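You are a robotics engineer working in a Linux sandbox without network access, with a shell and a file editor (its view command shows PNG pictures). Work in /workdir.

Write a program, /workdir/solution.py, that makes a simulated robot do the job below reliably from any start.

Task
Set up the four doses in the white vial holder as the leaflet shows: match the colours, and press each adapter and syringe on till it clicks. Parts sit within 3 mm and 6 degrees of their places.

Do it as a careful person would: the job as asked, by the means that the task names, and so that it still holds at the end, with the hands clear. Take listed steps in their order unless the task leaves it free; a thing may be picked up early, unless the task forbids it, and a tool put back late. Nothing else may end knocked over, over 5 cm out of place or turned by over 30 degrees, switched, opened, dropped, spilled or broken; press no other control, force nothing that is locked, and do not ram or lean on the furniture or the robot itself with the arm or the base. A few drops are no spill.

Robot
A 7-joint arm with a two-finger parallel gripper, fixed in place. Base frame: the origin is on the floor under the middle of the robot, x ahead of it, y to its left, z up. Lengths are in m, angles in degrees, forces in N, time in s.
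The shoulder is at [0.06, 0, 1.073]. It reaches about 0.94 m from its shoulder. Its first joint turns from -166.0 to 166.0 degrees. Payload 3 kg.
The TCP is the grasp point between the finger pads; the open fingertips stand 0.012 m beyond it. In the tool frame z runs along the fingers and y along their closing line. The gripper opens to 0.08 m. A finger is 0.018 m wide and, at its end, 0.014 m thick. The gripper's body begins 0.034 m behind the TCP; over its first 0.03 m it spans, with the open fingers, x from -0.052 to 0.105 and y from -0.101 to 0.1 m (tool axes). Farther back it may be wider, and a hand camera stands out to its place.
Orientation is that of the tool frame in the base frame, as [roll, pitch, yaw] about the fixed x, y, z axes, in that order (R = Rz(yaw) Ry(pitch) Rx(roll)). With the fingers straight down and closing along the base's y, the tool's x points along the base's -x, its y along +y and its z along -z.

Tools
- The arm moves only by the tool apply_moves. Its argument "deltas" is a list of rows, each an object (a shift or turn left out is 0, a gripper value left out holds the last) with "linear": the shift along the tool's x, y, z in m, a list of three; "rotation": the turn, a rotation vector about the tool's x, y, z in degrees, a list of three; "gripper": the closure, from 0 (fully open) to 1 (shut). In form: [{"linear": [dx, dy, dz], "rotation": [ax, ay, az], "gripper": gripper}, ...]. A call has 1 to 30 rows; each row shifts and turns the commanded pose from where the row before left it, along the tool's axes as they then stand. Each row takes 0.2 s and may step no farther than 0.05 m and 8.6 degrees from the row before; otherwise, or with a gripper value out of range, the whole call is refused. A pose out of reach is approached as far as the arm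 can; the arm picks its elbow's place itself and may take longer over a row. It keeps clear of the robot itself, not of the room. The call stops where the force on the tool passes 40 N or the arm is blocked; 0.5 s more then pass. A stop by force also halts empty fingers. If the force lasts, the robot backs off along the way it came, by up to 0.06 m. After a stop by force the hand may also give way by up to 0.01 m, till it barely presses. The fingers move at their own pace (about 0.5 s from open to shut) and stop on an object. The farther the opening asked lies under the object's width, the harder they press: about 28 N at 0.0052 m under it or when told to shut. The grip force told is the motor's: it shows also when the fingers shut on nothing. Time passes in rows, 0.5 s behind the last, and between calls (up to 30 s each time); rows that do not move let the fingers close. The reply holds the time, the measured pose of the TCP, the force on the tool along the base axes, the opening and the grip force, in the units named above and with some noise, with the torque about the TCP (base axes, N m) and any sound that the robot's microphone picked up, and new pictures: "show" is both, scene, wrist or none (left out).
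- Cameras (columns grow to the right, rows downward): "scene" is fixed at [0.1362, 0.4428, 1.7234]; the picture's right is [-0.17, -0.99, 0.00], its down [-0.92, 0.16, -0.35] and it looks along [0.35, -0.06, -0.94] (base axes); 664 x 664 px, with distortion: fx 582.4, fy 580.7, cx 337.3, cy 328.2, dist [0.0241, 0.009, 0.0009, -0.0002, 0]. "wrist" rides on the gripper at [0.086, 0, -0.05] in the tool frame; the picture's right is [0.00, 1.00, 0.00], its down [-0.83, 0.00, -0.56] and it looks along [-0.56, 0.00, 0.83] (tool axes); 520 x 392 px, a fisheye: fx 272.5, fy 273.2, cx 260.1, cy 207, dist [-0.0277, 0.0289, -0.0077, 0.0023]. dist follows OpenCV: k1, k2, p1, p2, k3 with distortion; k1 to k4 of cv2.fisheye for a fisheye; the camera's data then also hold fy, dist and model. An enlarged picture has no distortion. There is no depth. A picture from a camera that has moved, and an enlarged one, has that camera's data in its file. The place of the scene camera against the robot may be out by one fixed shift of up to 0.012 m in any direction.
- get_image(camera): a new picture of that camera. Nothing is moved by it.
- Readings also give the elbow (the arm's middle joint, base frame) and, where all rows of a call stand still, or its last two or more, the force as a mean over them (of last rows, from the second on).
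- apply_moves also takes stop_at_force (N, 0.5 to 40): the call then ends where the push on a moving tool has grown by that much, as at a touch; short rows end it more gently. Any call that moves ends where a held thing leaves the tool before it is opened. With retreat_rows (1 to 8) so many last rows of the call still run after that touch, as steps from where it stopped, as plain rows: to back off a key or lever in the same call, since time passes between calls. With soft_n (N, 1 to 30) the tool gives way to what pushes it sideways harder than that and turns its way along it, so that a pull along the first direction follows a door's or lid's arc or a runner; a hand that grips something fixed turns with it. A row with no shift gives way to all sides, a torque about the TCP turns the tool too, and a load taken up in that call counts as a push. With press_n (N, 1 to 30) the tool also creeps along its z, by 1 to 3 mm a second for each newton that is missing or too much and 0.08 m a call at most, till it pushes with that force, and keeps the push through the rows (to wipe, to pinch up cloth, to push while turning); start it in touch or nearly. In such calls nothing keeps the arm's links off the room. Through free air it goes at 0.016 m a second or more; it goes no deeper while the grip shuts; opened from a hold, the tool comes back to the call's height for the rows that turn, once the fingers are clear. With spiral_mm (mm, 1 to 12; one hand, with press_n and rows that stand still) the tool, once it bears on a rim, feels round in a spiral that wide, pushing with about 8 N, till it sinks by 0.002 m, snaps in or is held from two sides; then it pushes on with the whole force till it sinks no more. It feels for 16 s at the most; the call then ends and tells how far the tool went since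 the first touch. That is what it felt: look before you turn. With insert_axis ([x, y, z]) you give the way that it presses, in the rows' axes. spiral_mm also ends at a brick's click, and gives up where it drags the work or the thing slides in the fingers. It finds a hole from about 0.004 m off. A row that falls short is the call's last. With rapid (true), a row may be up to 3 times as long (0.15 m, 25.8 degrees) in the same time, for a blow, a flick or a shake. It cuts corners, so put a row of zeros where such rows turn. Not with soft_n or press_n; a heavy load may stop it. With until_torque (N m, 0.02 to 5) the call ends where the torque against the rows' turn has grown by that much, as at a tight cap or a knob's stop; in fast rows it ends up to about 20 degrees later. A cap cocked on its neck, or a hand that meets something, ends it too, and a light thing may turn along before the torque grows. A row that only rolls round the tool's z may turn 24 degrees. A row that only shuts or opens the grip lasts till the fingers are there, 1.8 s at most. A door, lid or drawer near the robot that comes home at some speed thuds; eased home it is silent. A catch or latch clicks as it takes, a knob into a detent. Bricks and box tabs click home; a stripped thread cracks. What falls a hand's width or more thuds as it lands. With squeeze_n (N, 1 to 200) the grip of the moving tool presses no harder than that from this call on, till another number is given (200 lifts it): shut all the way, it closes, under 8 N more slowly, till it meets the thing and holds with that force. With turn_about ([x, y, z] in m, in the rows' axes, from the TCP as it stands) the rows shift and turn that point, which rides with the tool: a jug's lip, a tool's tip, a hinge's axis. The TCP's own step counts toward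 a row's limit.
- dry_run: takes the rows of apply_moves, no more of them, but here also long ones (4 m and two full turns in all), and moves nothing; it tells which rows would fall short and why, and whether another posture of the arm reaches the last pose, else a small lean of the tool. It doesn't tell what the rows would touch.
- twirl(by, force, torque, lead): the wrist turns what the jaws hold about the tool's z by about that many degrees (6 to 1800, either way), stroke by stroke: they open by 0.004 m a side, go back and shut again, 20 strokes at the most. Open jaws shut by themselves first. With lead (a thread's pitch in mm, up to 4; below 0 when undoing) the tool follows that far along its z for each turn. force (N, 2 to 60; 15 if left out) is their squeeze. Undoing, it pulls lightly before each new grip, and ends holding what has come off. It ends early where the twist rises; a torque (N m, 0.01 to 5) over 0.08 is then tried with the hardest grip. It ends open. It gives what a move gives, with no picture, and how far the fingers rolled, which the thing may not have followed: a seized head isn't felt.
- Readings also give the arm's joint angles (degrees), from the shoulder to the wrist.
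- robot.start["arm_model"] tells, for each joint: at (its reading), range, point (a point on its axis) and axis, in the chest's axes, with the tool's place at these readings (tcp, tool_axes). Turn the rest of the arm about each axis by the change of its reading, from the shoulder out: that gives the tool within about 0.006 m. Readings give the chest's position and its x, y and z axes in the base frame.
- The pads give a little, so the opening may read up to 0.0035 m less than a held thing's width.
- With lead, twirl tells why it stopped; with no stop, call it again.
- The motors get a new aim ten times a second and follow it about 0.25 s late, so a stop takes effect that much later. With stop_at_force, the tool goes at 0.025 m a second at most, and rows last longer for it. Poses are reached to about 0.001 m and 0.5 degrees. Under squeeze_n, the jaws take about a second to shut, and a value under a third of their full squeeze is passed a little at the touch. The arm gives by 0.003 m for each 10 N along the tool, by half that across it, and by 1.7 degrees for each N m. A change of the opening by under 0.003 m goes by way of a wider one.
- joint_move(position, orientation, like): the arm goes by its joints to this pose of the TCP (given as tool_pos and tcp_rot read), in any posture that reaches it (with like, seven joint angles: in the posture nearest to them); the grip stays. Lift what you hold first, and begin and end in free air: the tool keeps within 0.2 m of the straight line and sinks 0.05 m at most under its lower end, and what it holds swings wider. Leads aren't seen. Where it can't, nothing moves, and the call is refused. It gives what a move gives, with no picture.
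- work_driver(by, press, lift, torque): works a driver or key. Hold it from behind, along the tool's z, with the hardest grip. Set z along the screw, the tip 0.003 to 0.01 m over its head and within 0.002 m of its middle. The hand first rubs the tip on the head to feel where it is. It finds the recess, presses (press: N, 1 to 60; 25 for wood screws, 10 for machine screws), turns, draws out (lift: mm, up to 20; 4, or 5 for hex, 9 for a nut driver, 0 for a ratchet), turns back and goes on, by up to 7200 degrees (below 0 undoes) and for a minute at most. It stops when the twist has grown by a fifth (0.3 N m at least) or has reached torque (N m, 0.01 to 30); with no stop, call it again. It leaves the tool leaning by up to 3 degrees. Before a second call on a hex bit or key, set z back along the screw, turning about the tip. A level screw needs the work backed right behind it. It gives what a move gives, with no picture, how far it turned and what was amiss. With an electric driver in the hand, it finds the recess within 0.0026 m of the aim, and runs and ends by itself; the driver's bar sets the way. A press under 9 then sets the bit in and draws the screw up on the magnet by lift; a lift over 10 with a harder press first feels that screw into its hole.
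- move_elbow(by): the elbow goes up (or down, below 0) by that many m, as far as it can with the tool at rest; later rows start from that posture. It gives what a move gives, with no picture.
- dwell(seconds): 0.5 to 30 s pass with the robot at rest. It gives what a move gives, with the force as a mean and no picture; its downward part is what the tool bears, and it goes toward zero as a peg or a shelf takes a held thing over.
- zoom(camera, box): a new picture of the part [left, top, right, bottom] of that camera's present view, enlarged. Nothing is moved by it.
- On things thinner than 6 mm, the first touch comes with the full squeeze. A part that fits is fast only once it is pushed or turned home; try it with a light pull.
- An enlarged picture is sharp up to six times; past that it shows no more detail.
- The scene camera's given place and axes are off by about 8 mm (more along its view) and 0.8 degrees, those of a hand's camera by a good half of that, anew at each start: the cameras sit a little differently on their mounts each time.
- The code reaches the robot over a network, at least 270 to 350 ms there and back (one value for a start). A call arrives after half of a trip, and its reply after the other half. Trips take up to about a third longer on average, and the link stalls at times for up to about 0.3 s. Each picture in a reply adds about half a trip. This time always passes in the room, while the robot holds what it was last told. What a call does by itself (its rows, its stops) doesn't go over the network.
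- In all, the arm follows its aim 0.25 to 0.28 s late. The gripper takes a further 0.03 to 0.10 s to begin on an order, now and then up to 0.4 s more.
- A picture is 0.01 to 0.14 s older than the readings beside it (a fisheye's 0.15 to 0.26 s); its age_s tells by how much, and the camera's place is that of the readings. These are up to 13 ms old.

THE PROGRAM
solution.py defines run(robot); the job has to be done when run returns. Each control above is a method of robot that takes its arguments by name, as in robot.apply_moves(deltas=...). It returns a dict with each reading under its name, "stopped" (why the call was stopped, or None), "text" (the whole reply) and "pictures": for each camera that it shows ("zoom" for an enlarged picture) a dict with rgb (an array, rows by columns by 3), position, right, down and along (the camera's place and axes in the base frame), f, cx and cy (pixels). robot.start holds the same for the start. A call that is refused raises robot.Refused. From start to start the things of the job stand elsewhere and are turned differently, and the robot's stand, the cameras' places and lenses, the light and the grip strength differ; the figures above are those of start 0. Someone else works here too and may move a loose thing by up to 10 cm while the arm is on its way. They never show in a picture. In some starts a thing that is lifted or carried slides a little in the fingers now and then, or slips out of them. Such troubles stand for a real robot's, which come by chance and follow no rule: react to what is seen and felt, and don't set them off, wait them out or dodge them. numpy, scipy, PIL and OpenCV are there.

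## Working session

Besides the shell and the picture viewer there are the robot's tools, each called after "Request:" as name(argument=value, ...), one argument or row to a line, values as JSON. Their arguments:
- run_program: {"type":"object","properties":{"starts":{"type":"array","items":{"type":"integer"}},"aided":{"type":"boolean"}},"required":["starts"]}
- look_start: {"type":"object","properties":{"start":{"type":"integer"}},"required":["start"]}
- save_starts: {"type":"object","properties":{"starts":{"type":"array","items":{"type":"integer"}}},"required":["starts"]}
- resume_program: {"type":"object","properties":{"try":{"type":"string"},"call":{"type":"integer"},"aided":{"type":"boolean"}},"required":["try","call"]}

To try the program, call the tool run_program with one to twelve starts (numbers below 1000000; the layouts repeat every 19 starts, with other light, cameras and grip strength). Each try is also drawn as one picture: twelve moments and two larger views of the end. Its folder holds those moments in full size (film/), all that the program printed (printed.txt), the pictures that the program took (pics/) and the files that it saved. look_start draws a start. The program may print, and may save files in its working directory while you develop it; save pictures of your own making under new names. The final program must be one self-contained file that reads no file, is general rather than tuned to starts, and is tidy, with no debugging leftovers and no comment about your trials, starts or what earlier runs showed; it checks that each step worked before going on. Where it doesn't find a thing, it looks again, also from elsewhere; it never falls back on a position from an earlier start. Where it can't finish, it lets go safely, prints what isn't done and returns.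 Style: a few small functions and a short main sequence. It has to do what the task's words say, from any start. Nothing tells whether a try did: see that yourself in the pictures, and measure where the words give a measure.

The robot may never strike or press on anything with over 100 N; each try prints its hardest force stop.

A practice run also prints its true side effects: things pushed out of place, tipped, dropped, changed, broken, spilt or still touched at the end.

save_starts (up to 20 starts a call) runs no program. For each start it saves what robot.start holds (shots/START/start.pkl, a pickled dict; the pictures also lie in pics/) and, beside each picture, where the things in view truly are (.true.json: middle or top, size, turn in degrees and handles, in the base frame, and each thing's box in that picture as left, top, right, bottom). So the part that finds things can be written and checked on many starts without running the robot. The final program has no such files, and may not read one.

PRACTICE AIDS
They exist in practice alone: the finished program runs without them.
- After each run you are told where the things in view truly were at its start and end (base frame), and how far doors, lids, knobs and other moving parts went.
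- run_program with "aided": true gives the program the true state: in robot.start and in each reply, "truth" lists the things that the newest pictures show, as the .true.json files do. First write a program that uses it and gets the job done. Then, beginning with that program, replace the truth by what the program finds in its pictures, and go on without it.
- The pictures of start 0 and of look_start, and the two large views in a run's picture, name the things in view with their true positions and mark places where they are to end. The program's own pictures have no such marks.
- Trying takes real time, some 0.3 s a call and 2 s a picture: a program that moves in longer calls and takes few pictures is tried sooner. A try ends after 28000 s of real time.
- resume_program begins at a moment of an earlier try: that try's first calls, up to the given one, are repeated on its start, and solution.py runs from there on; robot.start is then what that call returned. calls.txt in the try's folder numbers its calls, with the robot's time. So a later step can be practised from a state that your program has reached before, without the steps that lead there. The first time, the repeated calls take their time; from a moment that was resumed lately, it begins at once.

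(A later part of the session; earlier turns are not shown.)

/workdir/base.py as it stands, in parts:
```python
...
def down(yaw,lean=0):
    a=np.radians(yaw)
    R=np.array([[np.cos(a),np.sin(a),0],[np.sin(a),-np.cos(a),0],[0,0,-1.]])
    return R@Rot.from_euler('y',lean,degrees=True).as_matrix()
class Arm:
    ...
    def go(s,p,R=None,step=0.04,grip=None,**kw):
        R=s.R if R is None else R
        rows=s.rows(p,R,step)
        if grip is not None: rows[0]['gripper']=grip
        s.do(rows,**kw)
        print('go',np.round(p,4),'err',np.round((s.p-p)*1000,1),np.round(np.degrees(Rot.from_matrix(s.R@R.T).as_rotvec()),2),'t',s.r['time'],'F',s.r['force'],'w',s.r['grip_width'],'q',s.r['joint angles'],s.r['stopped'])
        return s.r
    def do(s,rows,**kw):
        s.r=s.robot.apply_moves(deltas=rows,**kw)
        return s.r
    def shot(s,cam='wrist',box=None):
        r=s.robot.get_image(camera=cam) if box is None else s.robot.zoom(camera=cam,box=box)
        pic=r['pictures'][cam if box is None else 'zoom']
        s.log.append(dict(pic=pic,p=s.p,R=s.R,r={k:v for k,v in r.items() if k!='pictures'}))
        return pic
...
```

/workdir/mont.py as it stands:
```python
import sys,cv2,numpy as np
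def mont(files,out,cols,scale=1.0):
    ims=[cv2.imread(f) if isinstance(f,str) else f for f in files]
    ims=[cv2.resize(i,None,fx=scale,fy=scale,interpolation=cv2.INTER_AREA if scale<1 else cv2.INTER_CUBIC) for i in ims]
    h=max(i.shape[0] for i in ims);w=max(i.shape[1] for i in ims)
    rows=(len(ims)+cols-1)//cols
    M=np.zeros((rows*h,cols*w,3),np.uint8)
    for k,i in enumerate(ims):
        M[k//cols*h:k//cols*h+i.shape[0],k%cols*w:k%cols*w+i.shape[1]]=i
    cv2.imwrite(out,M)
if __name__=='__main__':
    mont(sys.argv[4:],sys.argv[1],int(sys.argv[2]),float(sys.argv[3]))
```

```bash
cd /workdir; R=runs/003_start0; sed "s/'truth.*//" $R/printed.txt | cut -c1-420 | head -60; ls $R $R/pics; cat $R/calls.txt | head -5 | cut -c1-300; python3 mont.py tmp/a.png 3 1 $R/pics/*zoom.png
```

```text
go [0.139  0.3793 1.0588] err [0. 0. 0.] [0. 0. 0.] t 1.5 F [0.1, -0.8, 0.0] w 0.0798 q [78.1, -27.5, 0.2, 148.3, 0.1, 59.2, 78.2] None
go [0.457 0.498 0.96 ] err [-1.   0.3 -0.5] [-0.14  0.14  0.2 ] t 4.2 F [0.2, 0.6, 0.4] w 0.0798 q [65.0, 22.6, -14.8, 105.6, 7.1, 52.9, 1.8] None
go [0.457 0.498 0.95 ] err [0.5 0.  0.1] [ 0.07 -0.07  0.  ] t 5.3 F [-0.3, -0.2, 0.1] w 0.0798 q [64.8, 23.3, -14.6, 106.0, 7.3, 51.5, 1.7] None
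{'stopped': None, 'text': 'taken', 'taken': '', 
[ 0.08575589  0.00028284 -0.04984975]
time: 7.0
tool_pos: [0.4575, 0.4979, 0.95]
tcp_rot: [-180.0, 0.0, -135.0]
force: [0.5, -0.1, 0.2]
mean force: [0.21, -0.05, -0.09]
moment: [-0.01, 0.03, 0.01]
grip_width: 0.0798
grasp_force: 0.0
joint angles: [64.8, 23.3, -14.6, 106.0, 7.3, 51.5, 1.8]
elbow: [0.1621, 0.1706, 1.332]
joints allow a turn about the tool's z of: [140.0, -220.0]
chest position: [-0.0, -0.0001, 1.0732]
chest axes: [[1.0, 0.0, 0.0], [0.0, 1.0, 0.0], [0.0, 0.0, 1.0]]
{'position': array([0.3965, 0.4375, 0.9999]), 'right': array([-0.707 ,  0.7072, -0.0008]), 'down': array([0.585 , 0.5857, 0.561 ]), 'along': array([ 0.3972,  0.3962, -0.8278]), 'f': 356.3, 'cx': 260.0, 'cy': 296.3, 'age_s': 0.2} (520, 520, 3) {'stopped': None, 'text': '1.31 times; it has an f, cx and cy of its own', '1.31 times; it has an f, cx and cy of its own': '', 
go [0.4575 0.4979 0.95  ] err [0. 0. 0.] [0. 0. 0.] t 8.7 F [-0.2, -0.2, -0.9] w 0.0798 q [64.8, 23.3, -14.6, 106.0, 7.3, 51.5, 1.8] None
go [0.457 0.498 0.96 ] err [ 0.3 -0.4  0.2] [-0. -0.  0.] t 9.7 F [0.2, -0.7, -0.5] w 0.0798 q [64.8, 22.5, -14.7, 105.7, 6.9, 52.7, 2.0] None
go [0.457 0.498 0.88 ] err [ 0.5  0.4 -0.5] [-0. -0.  0.] t 11.2 F [-0.6, 0.3, -0.2] w 0.0798 q [63.1, 29.8, -12.5, 107.4, 8.9, 43.8, 0.8] None
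{'stopped': None, 'text': 'taken', 'taken': '', 
[ 0.08577205  0.00049497 -0.0502    ]
time: 12.9
tool_pos: [0.4574, 0.4984, 0.8798]
tcp_rot: [-180.0, 0.0, -135.0]
force: [0.5, 0.0, 0.0]
mean force: [-0.05, -0.14, 0.02]
moment: [-0.03, 0.01, -0.04]
grip_width: 0.0798
grasp_force: 0.0
joint angles: [63.1, 29.7, -12.5, 107.4, 8.9, 43.7, 0.8]
elbow: [0.1786, 0.1952, 1.3115]
joints allow a turn about the tool's z of: [140.0, -250.0]
chest position: [-0.0, -0.0001, 1.0732]
chest axes: [[1.0, 0.0, 0.0], [0.0, 1.0, 0.0], [0.0, 0.0, 1.0]]
{'position': array([0.3965, 0.4381, 0.9297]), 'right': array([-0.7072,  0.707 , -0.001 ]), 'down': array([0.5849, 0.5858, 0.5611]), 'along': array([ 0.3973,  0.3961, -0.8278]), 'f': 356.3, 'cx': 260.0, 'cy': 296.3, 'age_s': 0.211} (520, 520, 3) {'stopped': None, 'text': '1.31 times; it has an f, cx and cy of its own', '1.31 times; it has an f, cx and cy of its own': '', 
go [0.4574 0.4984 0.95  ] err [-0.3  0.  -0.6] [ 0.07 -0.07 -0.  ] t 14.8 F [0.4, -0.1, 0.1] w 0.0798 q [63.4, 23.2, -13.1, 106.1, 6.5, 51.4, 2.3] None
go [0.457 0.498 0.96 ] err [-0.5 -0.4  0.5] [ 0.1 -0.1 -0.4] t 16.9 F [-0.2, 0.0, 0.5] w 0.0798 q [70.7, 23.1, -21.2, 105.8, 10.3, 52.9, 45.2] None
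go [0.457 0.498 0.9  ] err [ 0.5  0.2 -0.5] [-0.  -0.   0.3] t 18.2 F [0.0, -0.6, -0.3] w 0.0798 q [69.0, 28.6, -19.0, 107.1, 12.4, 46.4, 43.2] None
{'stopped': None, 'text': 'taken', 'taken': '', 
[ 0.08619934  0.00035134 -0.0502    ]
time: 19.8
tool_pos: [0.4572, 0.4981, 0.8996]
tcp_rot: [-180.0, 0.0, -179.7]
force: [-0.4, 0.1, -0.6]
mean force: [-0.32, 0.0, -0.46]
moment: [0.01, 0.0, 0.0]
grip_width: 0.0798
grasp_force: 0.0
joint angles: [69.0, 28.5, -19.1, 107.1, 12.4, 46.4, 43.2]
elbow: [0.1627, 0.1941, 1.3147]
joints allow a turn about the tool's z of: [100.0, -290.0]
chest position: [-0.0, -0.0001, 1.0732]
chest axes: [[1.0, 0.0, 0.0], [0.0, 1.0, 0.0], [0.0, 0.0, 1.0]]
{'position': array([0.3713, 0.4981, 0.9498]), 'right': array([-0.0061,  1.    , -0.0022]), 'down': array([0.8277, 0.0062, 0.5612]), 'along': array([ 0.5612,  0.0016, -0.8278]), 'f': 356.3, 'cx': 260.0, 'cy': 296.3, 'age_s': 0.196} (520, 520, 3) {'stopped': None, 'text': '1.31 times; it has an f, cx and cy of its own', '1.31 times; it has an f, cx and cy of its own': '', 
go [0.4572 0.4981 0.95  ] err [ 0.3 -0.4  0. ] [0. 0. 0.] t 21.6 F [0.8, 0.8, -0.1] w 0.0798 q [69.5, 23.9, -19.8, 105.9, 10.0, 51.9, 44.6] None
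go [0.457 0.498 0.96 ] err [0.  0.5 1.3] [ 0.14 -0.   -0.2 ] t 23.8 F [0.2, 1.0, 0.2] w 0.0798 q [76.9, 24.4, -28.1, 105.3, 14.1, 53.6, 87.7] None
go [0.457 0.498 0.92 ] err [-0.4  0.   0.2] [-0.   0.   0.1] t 25.1 F [-0.5, 0.5, 0.2] w 0.0798 q [75.6, 27.8, -26.4, 106.7, 16.0, 49.2, 86.1] None
runs/003_start0:
calls.txt
film
film.png
log.pkl
pics
printed.txt
solution.py

runs/003_start0/pics:
000_scene.json
000_scene.png
000_wrist.json
000_wrist.png
001_zoom.json
001_zoom.png
006_wrist.json
006_wrist.png
008_zoom.json
008_zoom.png
013_wrist.json
013_wrist.png
015_zoom.json
015_zoom.png
020_wrist.json
020_wrist.png
022_zoom.json
022_zoom.png
027_wrist.json
027_wrist.png
029_zoom.json
029_zoom.png
034_wrist.json
034_wrist.png
036_zoom.json
036_zoom.png
041_wrist.json
041_wrist.png
043_zoom.json
043_zoom.png
1 0.2 s zoom
2 1.5 s apply_moves
3 4.2 s apply_moves
4 5.3 s apply_moves
5 5.7 s get_image
```

View /workdir/tmp/a.png

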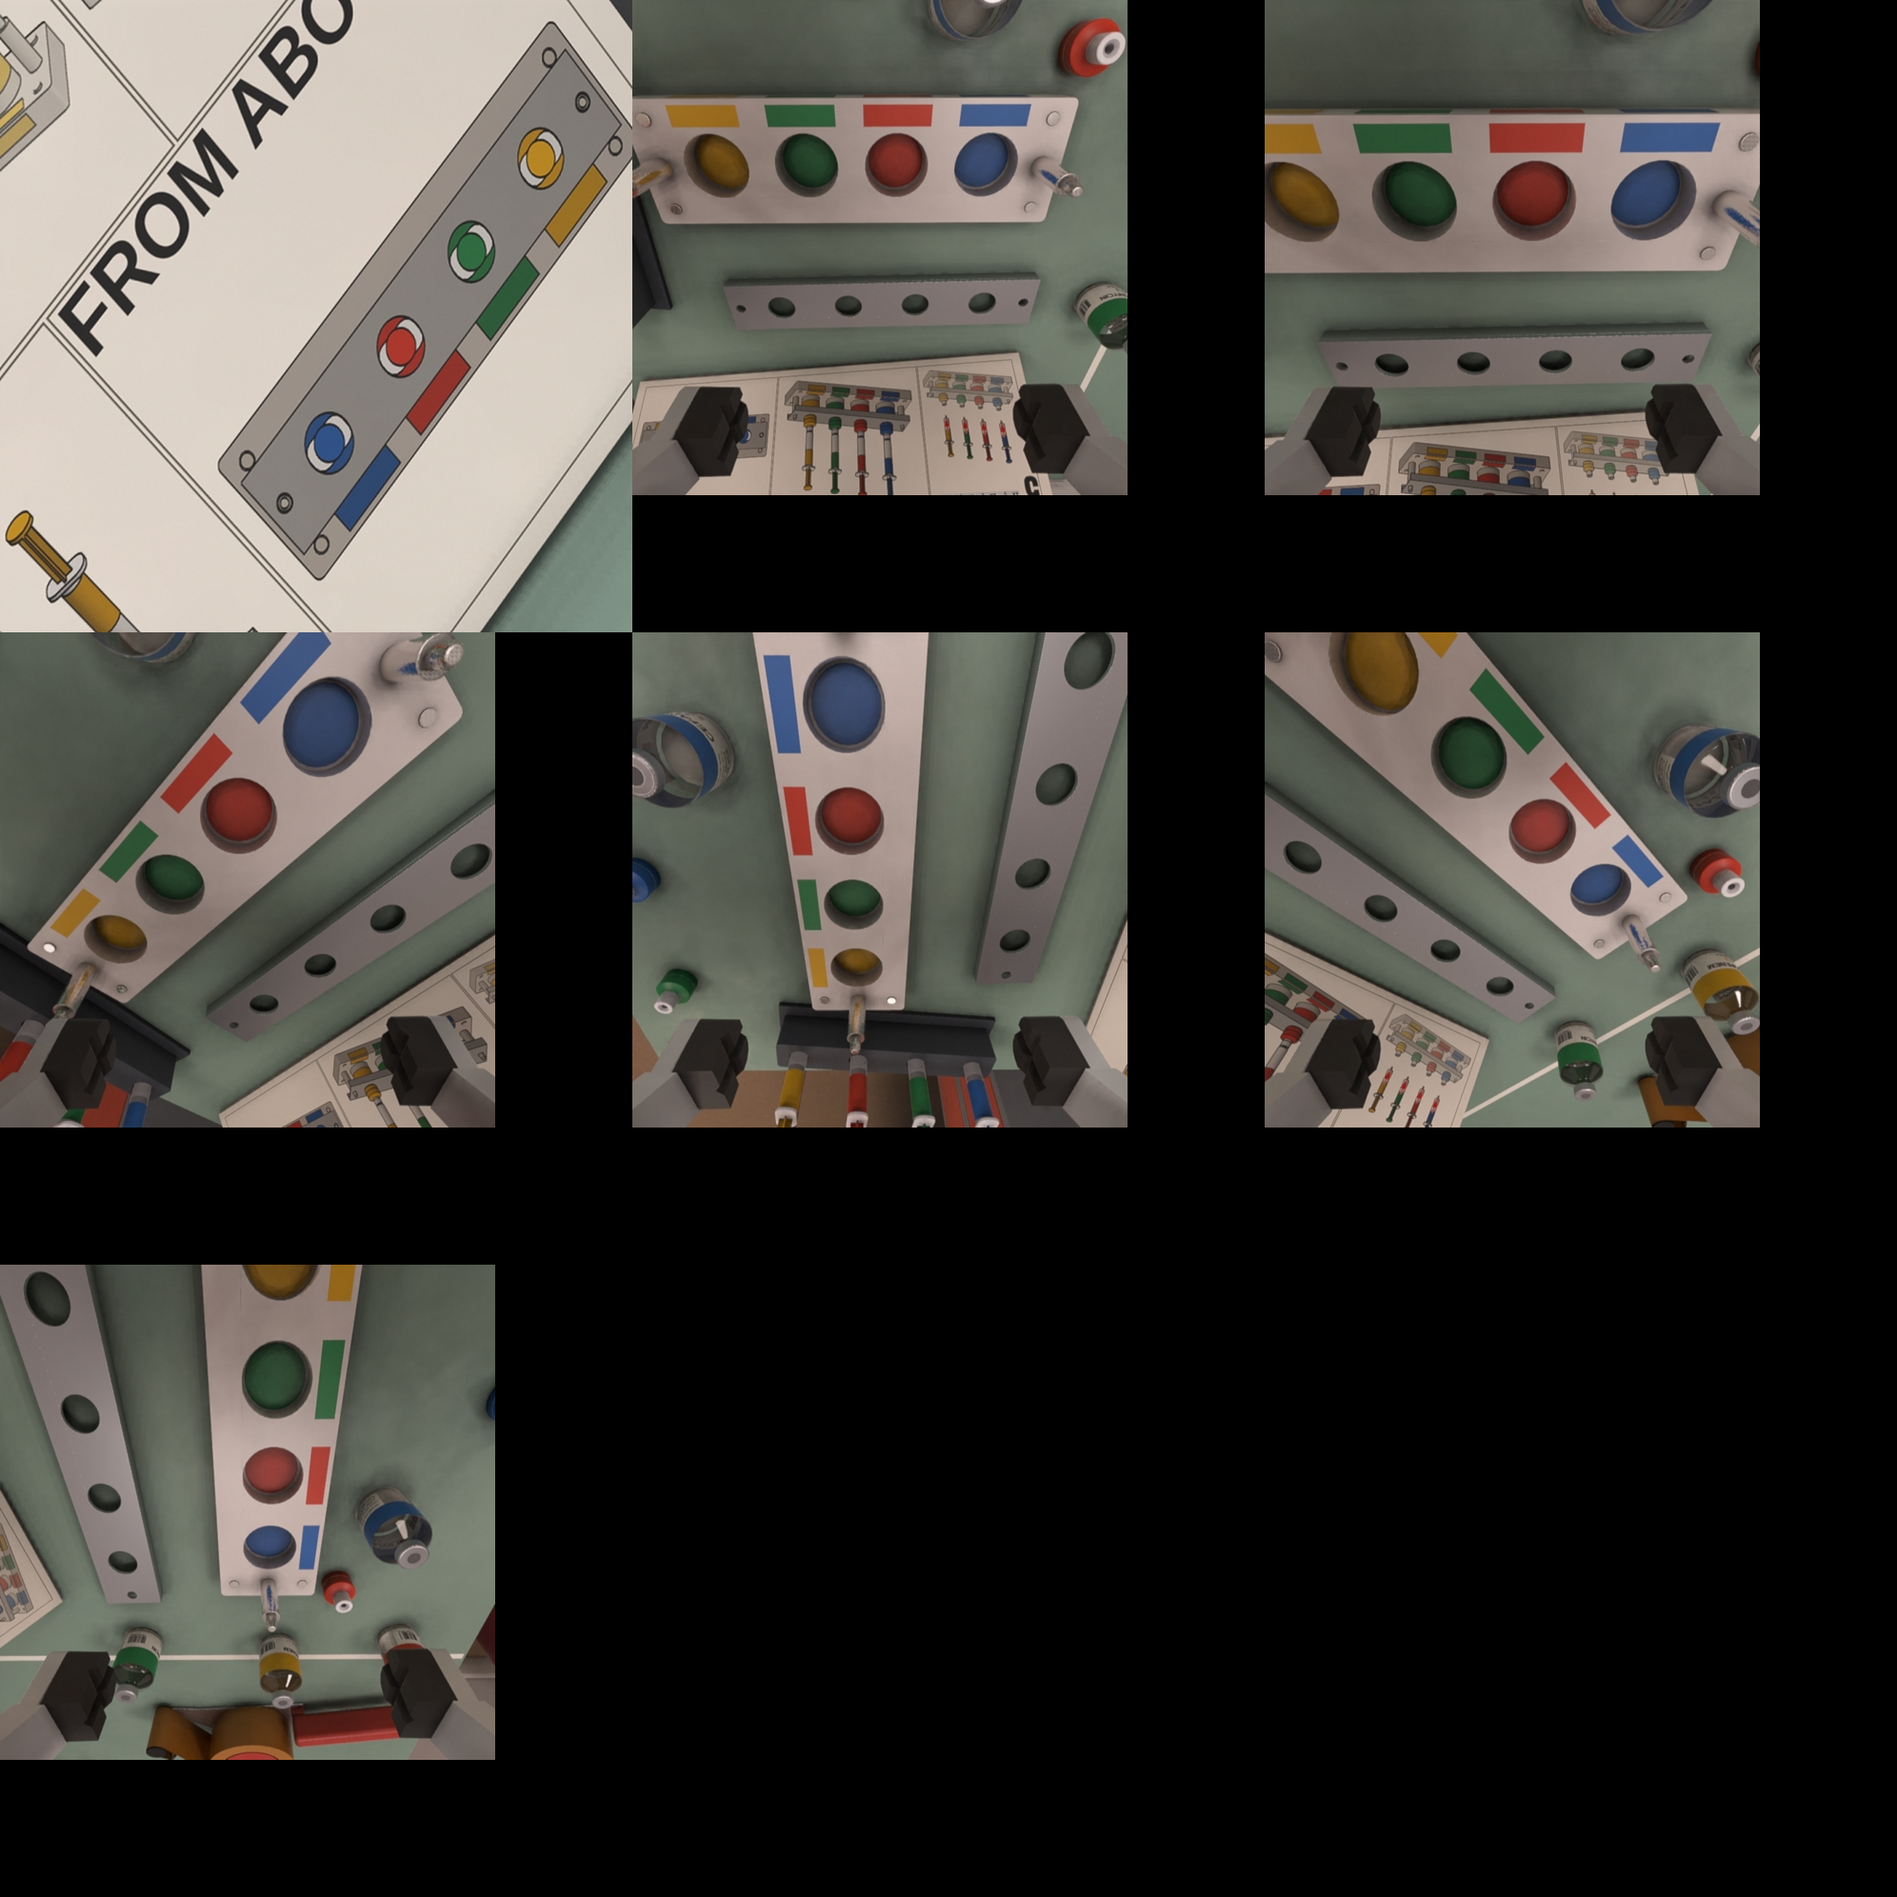

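```bash
cd /workdir; cat > geo.py <<'E'
import numpy as np, cv2, pickle
from scipy.spatial.transform import Rotation as Rot
from scipy.optimize import least_squares
from scipy.ndimage import map_coordinates, gaussian_filter1d
class View:
    def __init__(s,pic):
        s.pic=pic; s.rgb=pic['rgb']; s.img=s.rgb.astype(np.float32)
        s.p0=np.array(pic['position'],float)
        s.R0=Rot.from_matrix(np.array([pic['right'],pic['down'],pic['along']]).T).as_matrix()
        s.f=np.array([pic['f'],pic.get('fy',pic['f'])]); s.c=np.array([pic['cx'],pic['cy']])
        s.model=pic.get('model'); s.k=pic.get('dist')
    def pose(s,fix):
        return s.p0+s.R0@fix[:3], s.R0@Rot.from_rotvec(fix[3:]).as_matrix()
    def project(s,P,fix=np.zeros(6)):
        p,R=s.pose(fix); Q=(P-p)@R
        x,y,z=Q[...,0],Q[...,1],Q[...,2]
        if s.model=='fisheye':
            r=np.hypot(x,y)+1e-12; t=np.arctan2(r,z); t2=t*t; k=s.k
            g=t*(1+t2*(k[0]+t2*(k[1]+t2*(k[2]+t2*k[3]))))/r
            u,v=x*g,y*g
        else:
            z=np.maximum(z,1e-3);u,v=x/z,y/z
            if s.model:
                k=s.k;r2=u*u+v*v;g=1+r2*(k[0]+r2*(k[1]+r2*k[4]))
                u,v=u*g+2*k[2]*u*v+k[3]*(r2+2*u*u),v*g+k[2]*(r2+2*v*v)+2*k[3]*u*v
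        return np.stack([u,v],-1)*s.f+s.c
    def ortho(s,c,yaw,z,size,res,fix=np.zeros(6)):
        a=np.radians(yaw);u=np.array([np.cos(a),np.sin(a),0]);v=np.array([-u[1],u[0],0])
        X,Y=np.meshgrid(np.arange(-size[0]/2,size[0]/2,res),-np.arange(-size[1]/2,size[1]/2,res))
        P=np.array([c[0],c[1],z])+X[...,None]*u+Y[...,None]*v
        m=s.project(P,fix).astype(np.float32)
        return cv2.remap(s.rgb,m[...,0],m[...,1],cv2.INTER_LINEAR)
def save(fn,im): cv2.imwrite(fn,np.ascontiguousarray(im[...,::-1]))
E
cat > t1.py <<'E'
from geo import *
L=pickle.load(open('runs/003_start0/log.pkl','rb'))
ims=[]
for i in (1,2,7,11):
    im=View(L[i]['pic']).ortho([0.457,0.498],-45,0.76,(0.36,0.12),0.0003).copy()
    for k in range(-18,19): cv2.line(im,(int(600+k*33.333),0),(int(600+k*33.333),12 if k%5 else 30),(255,255,0),1)
    for k in range(-6,7): cv2.line(im,(0,int(200+k*33.333)),(12 if k%5 else 30,int(200+k*33.333)),(255,255,0),1)
    ims.append(im)
save('tmp/a.png',np.vstack(ims))
E
python3 t1.py
```

```text
(no output)
```

View /workdir/tmp/a.png

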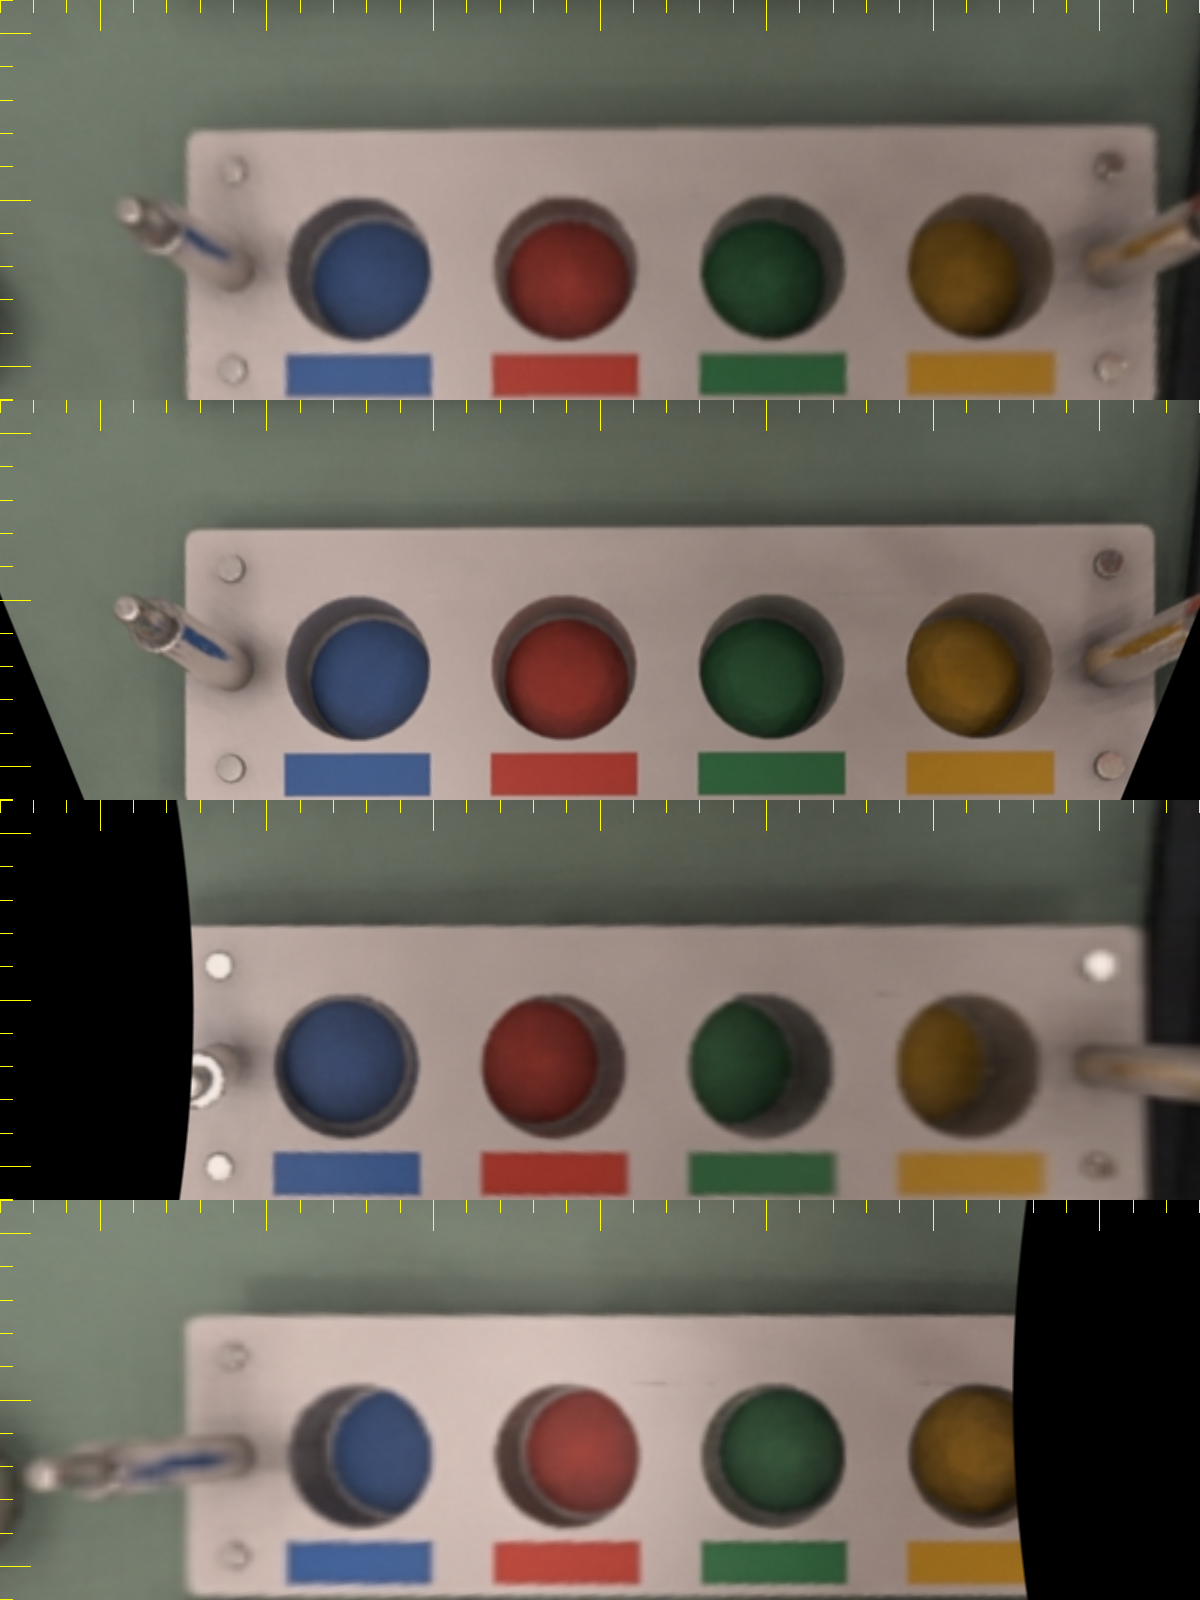

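```bash
cd /workdir; cat >> geo.py <<'E'
def circle(c,r,n=32,a0=0,a1=360):
    a=np.radians(np.linspace(a0,a1,n,endpoint=(a1-a0<360)))
    d=np.stack([np.cos(a),np.sin(a),0*a],1)
    return np.array(c)+r*d, np.stack([-d[:,1],d[:,0],0*a],1), d
def rect(c,w,h,n=(8,3),m=0.8):
    P=[];T=[];N=[]
    for nn,t,off,L,k in(((0,1,0),(1,0,0),h,w,n[0]),((0,-1,0),(1,0,0),h,w,n[0]),((1,0,0),(0,1,0),w,h,n[1]),((-1,0,0),(0,1,0),w,h,n[1])):
        for q in np.linspace(-m/2,m/2,k):
            P.append(np.array(c)+np.array(nn)*off/2+np.array(t)*q*L);T.append(t);N.append(nn)
    return np.array(P),np.array(T,float),np.array(N,float)
def Rz(a):
    c,s=np.cos(a),np.sin(a);return np.array([[c,-s,0],[s,c,0],[0,0,1.]])
def edges(v,P,T,N,fix,reach,chan,sign=1,thr=3):
    q=v.project(P,fix);t=v.project(P+1e-4*T,fix)-q;t/=np.linalg.norm(t,axis=1)[:,None]+1e-12
    n=np.stack([-t[:,1],t[:,0]],1);o=v.project(P+1e-4*N,fix)-q
    n*=np.sign((n*o).sum(1))[:,None]
    s=np.arange(-reach-2,reach+2.01,0.5)
    prof=0
    for w in(-1,0,1):
        X=q[:,None]+s[None,:,None]*n[:,None]+w*t[:,None]
        prof=prof+map_coordinates(chan,[X[...,1],X[...,0]],order=1,cval=np.nan)/3
    g=gaussian_filter1d(prof,1.6,axis=1,order=1,mode='nearest')*2*sign
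    ok=np.isfinite(g).all(1);g=np.nan_to_num(g)
    k=g[:,4:-4].argmax(1)+4;i=np.arange(len(k))
    a,b,c=g[i,k-1],g[i,k],g[i,k+1]
    ok&=(b>thr)&(b>=a)&(b>=c)
    d=s[k]+0.5*0.5*(a-c)/np.minimum(a-2*b+c,-1e-6)
    return q+d[:,None]*n,n,ok
E
cat > t2.py <<'E'
from geo import *
import sys
L=pickle.load(open(sys.argv[1],'rb'))
V=[View(l['pic']) for l in L[1:]]
def model(g):
    pitch,r,lv,lw,lh=g
    parts=[circle([(k-1.5)*pitch,0,0],r) for k in range(4)]+[rect([(k-1.5)*pitch,lv,0],lw,lh) for k in range(4)]
    return [np.vstack(x) for x in zip(*parts)]
def world(h,g):
    P,T,N=model(g);R=Rz(h[3]);return P@R.T+h[:3],T@R.T,N@R.T
for mode in('cam','tool','all'):
  x=np.r_[0.457+0.0,0.498,0.76,np.radians(-45),0.062,0.0215,-0.032,0.044,0.013,np.zeros(6),np.zeros(4)]
  x[:2]+=Rz(x[3])[:2,:2]@[0.020,-0.019]
  for v,l in zip(V,L[1:]):
    v.p0=np.array(l['pic']['position'])
    if mode=='tool': v.p0=l['p']+l['R']@[0.086,0,-0.05]
  if mode=='all': x=np.r_[x,np.zeros(3*6)]
  def off(v,x): return x[15:17] if v.model else x[17:19]
  def fixof(i,x):
      f=x[9:15].copy()
      if mode=='all': f[:3]+=x[19+3*(i//2):22+3*(i//2)]
      return f
  for reach in(8,5,3,2,2):
    P,T,N=world(x[:4],x[4:9])
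    E=[edges(v,P,T,N,fixof(i,x),reach,v.img.min(2)) for i,v in enumerate(V)]
    def res(x,split=False):
        P=world(x[:4],x[4:9])[0]
        r=[(((v.project(P,fixof(i,x))+off(v,x)-e[0])*e[1]).sum(1))[e[2]] for i,(v,e) in enumerate(zip(V,E))]
        return r if split else np.concatenate(r+[x[19:]/0.0004*0.5])
    x=least_squares(res,x,loss='soft_l1',f_scale=0.3,x_scale='jac').x
  np.set_printoptions(suppress=True,precision=2,linewidth=200)
  print(mode,x[:3]*1000,np.degrees(x[3]),x[4:9]*1000,'fix',x[9:12]*1000,np.degrees(x[12:15]),'pix',x[15:19])
  print([(len(r),round(float(np.median(abs(r))),2)) for r in res(x,True)])
  print(x[19:].reshape(-1,3)*1000)
for l in L[1::2]: print((l['R'].T@(l['pic']['position']-l['p'])-[0.086,0,-0.05])*1000)
E
python3 t2.py runs/003_start0/log.pkl
```

```text
cam [457.86 471.83 732.61] -43.71677237518368 [ 61.71  21.44 -31.8   43.54  12.64] fix [ -2.61 -14.56  25.05] [-0.13  1.09 -0.69] pix [-0.5   0.13 -0.17  0.68]
[(216, 0.13), (216, 0.09), (216, 0.13), (197, 0.14), (216, 0.09), (212, 0.1), (216, 0.14), (216, 0.16), (208, 0.13), (188, 0.11), (197, 0.12), (181, 0.1)]
[]
tool [459.71 471.37 753.95] -39.31022356878027 [ 62.11  21.57 -31.99  43.8   12.72] fix [-8.87 -2.27  6.14] [-0.14  3.58 -4.34] pix [-0.25  0.15  0.17  0.6 ]
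[(216, 0.12), (216, 0.09), (216, 0.19), (197, 0.19), (216, 0.2), (213, 0.15), (216, 0.19), (216, 0.13), (208, 0.12), (188, 0.11), (197, 0.13), (181, 0.1)]
[]
all [460.6  472.08 711.72] -37.70074874255204 [ 61.87  21.49 -31.88  43.65  12.68] fix [-11.37 -25.61  42.26] [-0.08  4.48 -5.66] pix [-0.48 -0.03 -0.14  0.43]
[(216, 0.12), (216, 0.07), (216, 0.11), (197, 0.14), (216, 0.07), (212, 0.09), (216, 0.12), (216, 0.09), (208, 0.11), (188, 0.08), (197, 0.12), (182, 0.08)]
[[-0.07  0.16 -0.05]
 [ 0.07  0.02 -0.14]
 [ 0.04 -0.06  0.11]
 [-0.02 -0.23  0.26]
 [-0.12  0.07 -0.23]
 [ 0.1   0.01  0.06]]
[-0.24  0.28  0.15]
[-0.23  0.49 -0.2 ]
[ 0.2   0.35 -0.2 ]
[0.27 0.72 0.  ]
[-0.2  -0.22 -0.  ]
[ 0.24 -0.6   0.2 ]
```

```bash
cd /workdir; cat base.py > solution.py; cat >> solution.py <<'E'
def run(robot):
    A=Arm(robot)
    H=np.array([0.458,0.470,0.76]);u=np.array([.707,-.707,0]);v=np.array([.707,.707,0]);Z=np.array([0,0,1.])
    for du,dv,h,yaw,lean in [(0,0,0.97,225,0),(-0.08,0.03,0.9,225,0),(0.03,-0.05,0.92,225,20),(0,0.04,0.92,225,-20),(-0.05,0,0.93,150,0),(0.0,0,0.95,300,0),(-0.06,0,0.93,315,15)]:
        A.go(H+du*u+dv*v+Z*(h-0.76),down(yaw,lean))
        A.shot()
        A.shot('wrist',[110,40,410,340])
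    A.save()
    # touches
    for name,p in(('table',[0.40,0.37,0.77]),('holder',H+0.031*v+0.04*Z)):
        p=np.array(p)
        A.go(p+0.1*Z,down(225),grip=1)
        A.go(p)
        A.do([{'linear':[0,0,0.01]}]*4,stop_at_force=3)
        print(name,A.r['text'])
        A.do([{},{},{}]);print(A.r['tool_pos'],A.r['mean force'])
        for k in range(3):
            A.do([{'linear':[0,0,0.001]},{},{},{}]);print(A.r['tool_pos'],A.r['mean force'])
        A.do([{},{},{}]);print(A.r['tool_pos'],A.r['mean force'])
        A.go(p+0.12*Z)
    A.go(A.p,grip=0)
    A.shot('wrist',[100,260,220,380])
    print(robot.dry_run(deltas=[{'linear':[0,0,-0.9]}]))
E
```

```text
(no output)
```

Request:
run_program(
  starts=[0],
)

```text
start 0: the program ran to its end; ended at 61 s after 42 calls; force stops 0; side effects: none; picture: runs/004_start0/film.png
truly, at the start (base frame, m): neck plate middle [0.534, 0.578, 0.746], turned -44.0 degrees; blue band vial middle [0.343, 0.455, 0.775], turned -144.0 degrees; red band vial middle [0.198, 0.53, 0.775], turned -67.0 degrees; green band vial middle [0.389, 0.726, 0.775], turned -62.0 degrees; yellow band vial middle [0.278, 0.63, 0.775], turned -23.0 degrees; blue vial adapter middle [0.355, 0.345, 0.757], turned -53.0 degrees; blue band syringe middle [0.682, 0.402, 0.811], turned -51.0 degrees; red vial adapter middle [0.306, 0.529, 0.757], turned 39.0 degrees; red band syringe middle [0.597, 0.332, 0.811], turned -51.0 degrees; green vial adapter middle [0.43, 0.264, 0.757], turned 114.0 degrees; green band syringe middle [0.64, 0.367, 0.811], turned -51.0 degrees; yellow vial adapter middle [0.502, 0.145, 0.757], turned 25.0 degrees; yellow band syringe middle [0.551, 0.297, 0.811], turned -51.0 degrees
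truly, at the end (base frame, m): neck plate middle [0.534, 0.578, 0.746], turned -44.0 degrees; blue band vial middle [0.344, 0.462, 0.775], turned -144.0 degrees; red band vial middle [0.198, 0.53, 0.775], turned -67.0 degrees; green band vial middle [0.389, 0.726, 0.775], turned -62.0 degrees; yellow band vial middle [0.278, 0.63, 0.775], turned -23.0 degrees; blue vial adapter middle [0.355, 0.345, 0.757], turned -53.0 degrees; blue band syringe middle [0.682, 0.402, 0.811], turned -51.0 degrees; red vial adapter middle [0.306, 0.529, 0.757], turned 39.0 degrees; red band syringe middle [0.597, 0.332, 0.811], turned -51.0 degrees; green vial adapter middle [0.43, 0.264, 0.757], turned 114.0 degrees; green band syringe middle [0.64, 0.367, 0.811], turned -51.0 degrees; yellow band syringe middle [0.551, 0.297, 0.811], turned -51.0 degrees; syringe stand middle [0.617, 0.349, 0.76], turned -51.0 degrees; dose leaflet middle [0.704, 0.672, 0.873], turned -39.0 degrees; red tape gun middle [0.168, 0.732, 0.769], turned 55.0 degrees
es: [63.0, 30.2, -12.6, 133.4, 20.4, 18.4, -12.3]
elbow: [0.1772, 0.1941, 1.3069]
joints allow a turn about the tool's z of: [160.0, -250.0]
chest position: [-0.0, -0.0001, 1.0732]
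chest axes: [[1.0, 0.0, 0.0], [0.0, 1.0, 0.0], [0.0, 0.0, 1.0]]
stopped in row 2: the force on the tool changed by as much as was asked; the commanded pose now lies on the row's line, as far along as the tool got
[0.4008, 0.3699, 0.7572] [0.01, 0.17, 0.24]
[0.4009, 0.3698, 0.7567] [-0.02, -0.53, 0.93]
[0.4008, 0.3701, 0.7559] [-0.11, -0.62, 3.25]
[0.4007, 0.3696, 0.7554] [-0.17, -0.26, 3.18]
[0.4007, 0.3696, 0.7554] [-0.12, -0.24, 3.29]
go [0.4  0.37 0.89] err [-2.  -0.7 -1.2] [-0.42 -0.28 -0.1 ] t 43.1 F [0.3, 0.4, -1.0] w 0.0 q [69.4, 10.1, -21.4, 137.1, 6.4, 33.9, -2.0] None
go [0.4799 0.4919 0.9   ] err [-0.5  2.  -0.8] [-0.42  0.   -0.1 ] t 44.8 F [-0.3, 0.1, 0.0] w 0.0 q [66.8, 30.4, -18.9, 104.1, 12.4, 47.8, -3.0] None
go [0.4799 0.4919 0.8   ] err [1.1 0.5 1.5] [ 0.42 -0.    0.1 ] t 46.2 F [-0.7, 0.9, 0.1] w 0.0 q [64.7, 40.6, -16.2, 103.5, 17.1, 38.2, -6.2] None
holder time: 48.5
tool_pos: [0.4814, 0.4919, 0.7742]
tcp_rot: [180.0, 0.0, -135.1]
force: [0.0, -0.6, 0.2]
moment: [-0.02, 0.01, -0.01]
grip_width: 0.0
grasp_force: 20.8
joint angles: [63.7, 43.8, -14.9, 102.6, 17.6, 35.9, -6.5]
elbow: [0.1996, 0.2398, 1.2463]
joints allow a turn about the tool's z of: [140.0, -240.0]
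chest position: [-0.0, -0.0001, 1.0732]
chest axes: [[1.0, 0.0, 0.0], [0.0, 1.0, 0.0], [0.0, 0.0, 1.0]]
stopped in row 4: the force on the tool changed by as much as was asked; the commanded pose now lies on the row's line, as far along as the tool got
[0.4815, 0.4919, 0.7742] [-0.02, -0.04, -0.01]
[0.4815, 0.4918, 0.7742] [-0.46, -0.62, 2.55]
[0.4815, 0.4918, 0.7742] [-0.81, -1.25, 4.26]
[0.4815, 0.4918, 0.7742] [-1.84, -2.45, 6.45]
[0.4815, 0.4918, 0.7742] [-1.71, -2.07, 6.64]
go [0.4799 0.4919 0.92  ] err [-1.2  0.1 -3.2] [-0.07 -0.07  0.1 ] t 58.3 F [0.2, 0.5, -0.4] w 0.0 q [66.0, 28.1, -18.0, 104.7, 11.0, 49.0, -2.3] None
go [0.4787 0.492  0.9168] err [ 0.4  0.2 -0.1] [ 0.07  0.07 -0.1 ] t 59.8 F [1.0, -0.5, 0.1] w 0.0792 q [65.9, 28.2, -18.0, 104.6, 11.1, 49.0, -2.3] None
{'stopped': None, 'text': 'would fall short: row 1 (row 1: the arm is stretched; short by 0.496 m and 0.0 degrees; no clear posture reaches the last pose from here)', 'would fall short': 'row 1 (row 1: the arm is stretched; short by 0.496 m and 0.0 degrees; no clear posture reaches the last pose from here)', 'pictures': {}}
```

```bash
cd /workdir; R=runs/004_start0; head -22 $R/printed.txt | cut -c1-200; sed -i 's/V=\[View(l\[.pic.\]) for l in L\[1:\]\]/L=[0]+L;V=[View(l["pic"]) for l in L[1:]]/; s/np.zeros(3\*6)/np.zeros(3*7)/' t2.py; python3 t2.py $R/log.pkl; ls $R/pics | tail -2
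```

```text
go [0.458 0.47  0.97 ] err [-1.  -0.1 -0.7] [0.21 0.21 0.  ] t 3.3 F [-0.8, 0.8, -0.2] w 0.0798 q [65.6, 18.4, -17.0, 110.5, 7.1, 52.0, 0.1] None
go [0.4226 0.5478 0.9   ] err [ 2.4 -0.7 -0.3] [-0.21 -0.21 -0.1 ] t 6.7 F [0.6, -0.1, -0.4] w 0.0798 q [68.0, 30.9, -13.0, 102.0, 8.5, 48.0, 6.2] None
go [0.4439 0.4134 0.92  ] err [-0.3  0.9  0.5] [ 0.01 -0.27  0.17] t 10.2 F [0.4, 0.6, -0.1] w 0.0798 q [62.3, 25.1, -16.8, 105.7, 7.5, 70.3, -3.2] None
go [0.4863 0.4983 0.92  ] err [-0.2 -0.5  0. ] [-0.08  0.48  0.2 ] t 13.1 F [-0.6, -0.3, 0.2] w 0.0798 q [64.0, 23.4, -14.1, 118.3, 10.5, 19.7, -2.5] None
go [0.4226 0.5054 0.93  ] err [-0.7  1.  -1.3] [ 0.07 -0.27 -0.3 ] t 17.1 F [1.0, 0.1, -0.2] w 0.0798 q [83.1, 25.4, -30.8, 110.1, 16.7, 48.7, 73.9] None
go [0.458 0.47  0.95 ] err [ 0.9 -0.5  0.2] [-0.   0.   0.2] t 22.9 F [0.4, 0.0, 0.6] w 0.0798 q [59.2, 19.6, -10.2, 111.2, 4.4, 49.6, -73.5] None
go [0.4156 0.5124 0.93  ] err [ 0.2 -0.3  0. ] [ 0.28  0.   -0.15] t 25.7 F [-1.2, 0.3, 0.2] w 0.0798 q [68.0, 24.3, -10.5, 107.1, -12.7, 53.0, -68.5] None
go [0.4  0.37 0.87] err [-0.4  0.7  1. ] [-0.21  0.21 -0.3 ] t 30.1 F [-0.5, -0.8, 0.1] w 0.0 q [68.4, 12.9, -20.2, 136.7, 8.4, 31.6, -3.2] None
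go [0.4  0.37 0.77] err [ 0.8 -1.1 -0.6] [-0.07  0.07  0.3 ] t 31.5 F [-0.4, -0.1, 1.1] w 0.0 q [63.9, 28.3, -13.8, 134.1, 19.7, 19.8, -12.0] None
table time: 33.3
tool_pos: [0.3998, 0.3701, 0.7572]
tcp_rot: [180.0, -0.3, -135.0]
force: [-0.4, 0.5, -0.7]
moment: [0.02, -0.01, -0.01]
grip_width: 0.0
grasp_force: 20.8
joint angles: [63.0, 30.2, -12.6, 133.4, 20.4, 18.4, -12.3]
elbow: [0.1772, 0.1941, 1.3069]
joints allow a turn about the tool's z of: [160.0, -250.0]
chest position: [-0.0, -0.0001, 1.0732]
chest axes: [[1.0, 0.0, 0.0], [0.0, 1.0, 0.0], [0.0, 0.0, 1.0]]
stopped in row 2: the force on the tool changed by as much as was asked; the commanded pose now lies on the row's line, as far along as the tool got
cam [457.23 471.74 762.24] -45.026922698421096 [ 61.88  21.49 -31.88  43.64  12.65] fix [-0.66  2.44 -0.09] [-0.1   0.31  0.39] pix [-0.45  0.13 -0.27  0.77]
[(216, 0.22), (216, 0.13), (216, 0.11), (156, 0.12), (216, 0.14), (216, 0.11), (165, 0.12), (82, 0.19), (216, 0.2), (216, 0.2), (216, 0.13), (204, 0.15), (216, 0.83), (194, 0.1)]
[]
tool [457.65 471.16 761.33] -44.747929324238115 [ 62.15  21.59 -32.02  43.84  12.73] fix [-0.18  0.85 -0.22] [-0.18  0.4   0.11] pix [ 0.1  -0.59  0.59 -0.36]
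[(216, 0.32), (216, 0.57), (216, 0.11), (156, 0.12), (216, 0.17), (216, 0.2), (166, 0.29), (81, 0.37), (216, 0.15), (216, 0.18), (216, 0.25), (204, 0.29), (180, 1.54), (153, 1.32)]
[]
all [457.26 471.76 761.81] -45.05566322780589 [ 61.91  21.5  -31.89  43.65  12.65] fix [-0.52  1.83  0.15] [-0.21  0.32  0.41] pix [-0.22  0.08  0.05  0.73]
[(216, 0.15), (216, 0.08), (216, 0.1), (156, 0.12), (216, 0.14), (216, 0.07), (166, 0.08), (82, 0.16), (216, 0.12), (216, 0.09), (216, 0.12), (204, 0.1), (213, 0.67), (194, 0.25)]
[[ 0.17 -0.15 -0.22]
 [-0.02  0.03 -0.03]
 [ 0.02 -0.08  0.22]
 [-0.05  0.15 -0.49]
 [ 0.13  0.06  0.18]
 [-0.09 -0.17 -0.02]
 [-0.13  0.15  0.14]]
[-0.58  0.4  -0.1 ]
[-0.16  0.3   0.2 ]
[0.05 1.49 0.09]
[0.32 0.57 0.26]
[0.56 0.34 0.2 ]
[-0.38  0.2   0.1 ]
[-0.1  -1.41 -0.53]
049_zoom.json
049_zoom.png
```

```bash
cd /workdir; cat base.py > solution.py; cat >> solution.py <<'E'
def look(A,P,size):
    pic=A.log[-1]['pic']
    import cv2
    R=np.array([pic['right'],pic['down'],pic['along']]);Q=R@(np.array(P)-pic['position'])
    uv=cv2.fisheye.distortPoints(np.array([[Q[:2]/Q[2]]]),np.array([[pic['f'],0,pic['cx']],[0,pic['fy'],pic['cy']],[0,0,1]]),pic['dist'])[0,0]
    h=size/np.linalg.norm(Q)*272/2
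    return A.shot('wrist',[int(max(0,uv[0]-h)),int(max(0,uv[1]-h)),int(min(520,uv[0]+h)),int(min(392,uv[1]+h))])
def run(robot):
    A=Arm(robot);Z=np.array([0,0,1.])
    for P,size,tcp,yaw,lean in [([0.198,0.53,0.775],0.09,[0.198,0.53,0.84],225,0),([0.198,0.53,0.775],0.09,[0.198,0.53,0.80],225,0),
        ([0.43,0.264,0.757],0.05,[0.43,0.264,0.80],180,0),([0.43,0.264,0.757],0.05,[0.43,0.264,0.765],180,0),
        ([0.597,0.332,0.82],0.16,[0.597-0.06,0.332+0.06,0.88],135,0),([0.597,0.332,0.85],0.08,[0.597,0.332,0.90],141,0),
        ([0.534+0.1,0.578-0.097,0.746],0.08,[0.534+0.04,0.578-0.04,0.87],315,0),([0.457-0.093,0.472+0.093,0.785],0.08,[0.457-0.03,0.472+0.03,0.85],315,0)]:
        A.go([A.p[0],A.p[1],0.95])
        A.go([tcp[0],tcp[1],0.95],down(yaw,lean))
        A.go(tcp,down(yaw,lean))
        for k in range(2):
            A.do([{}]);print('   ',A.r['tool_pos'],A.r['tcp_rot'])
        A.shot()
        look(A,P,size)
    A.save()
E
```

```text
(no output)
```

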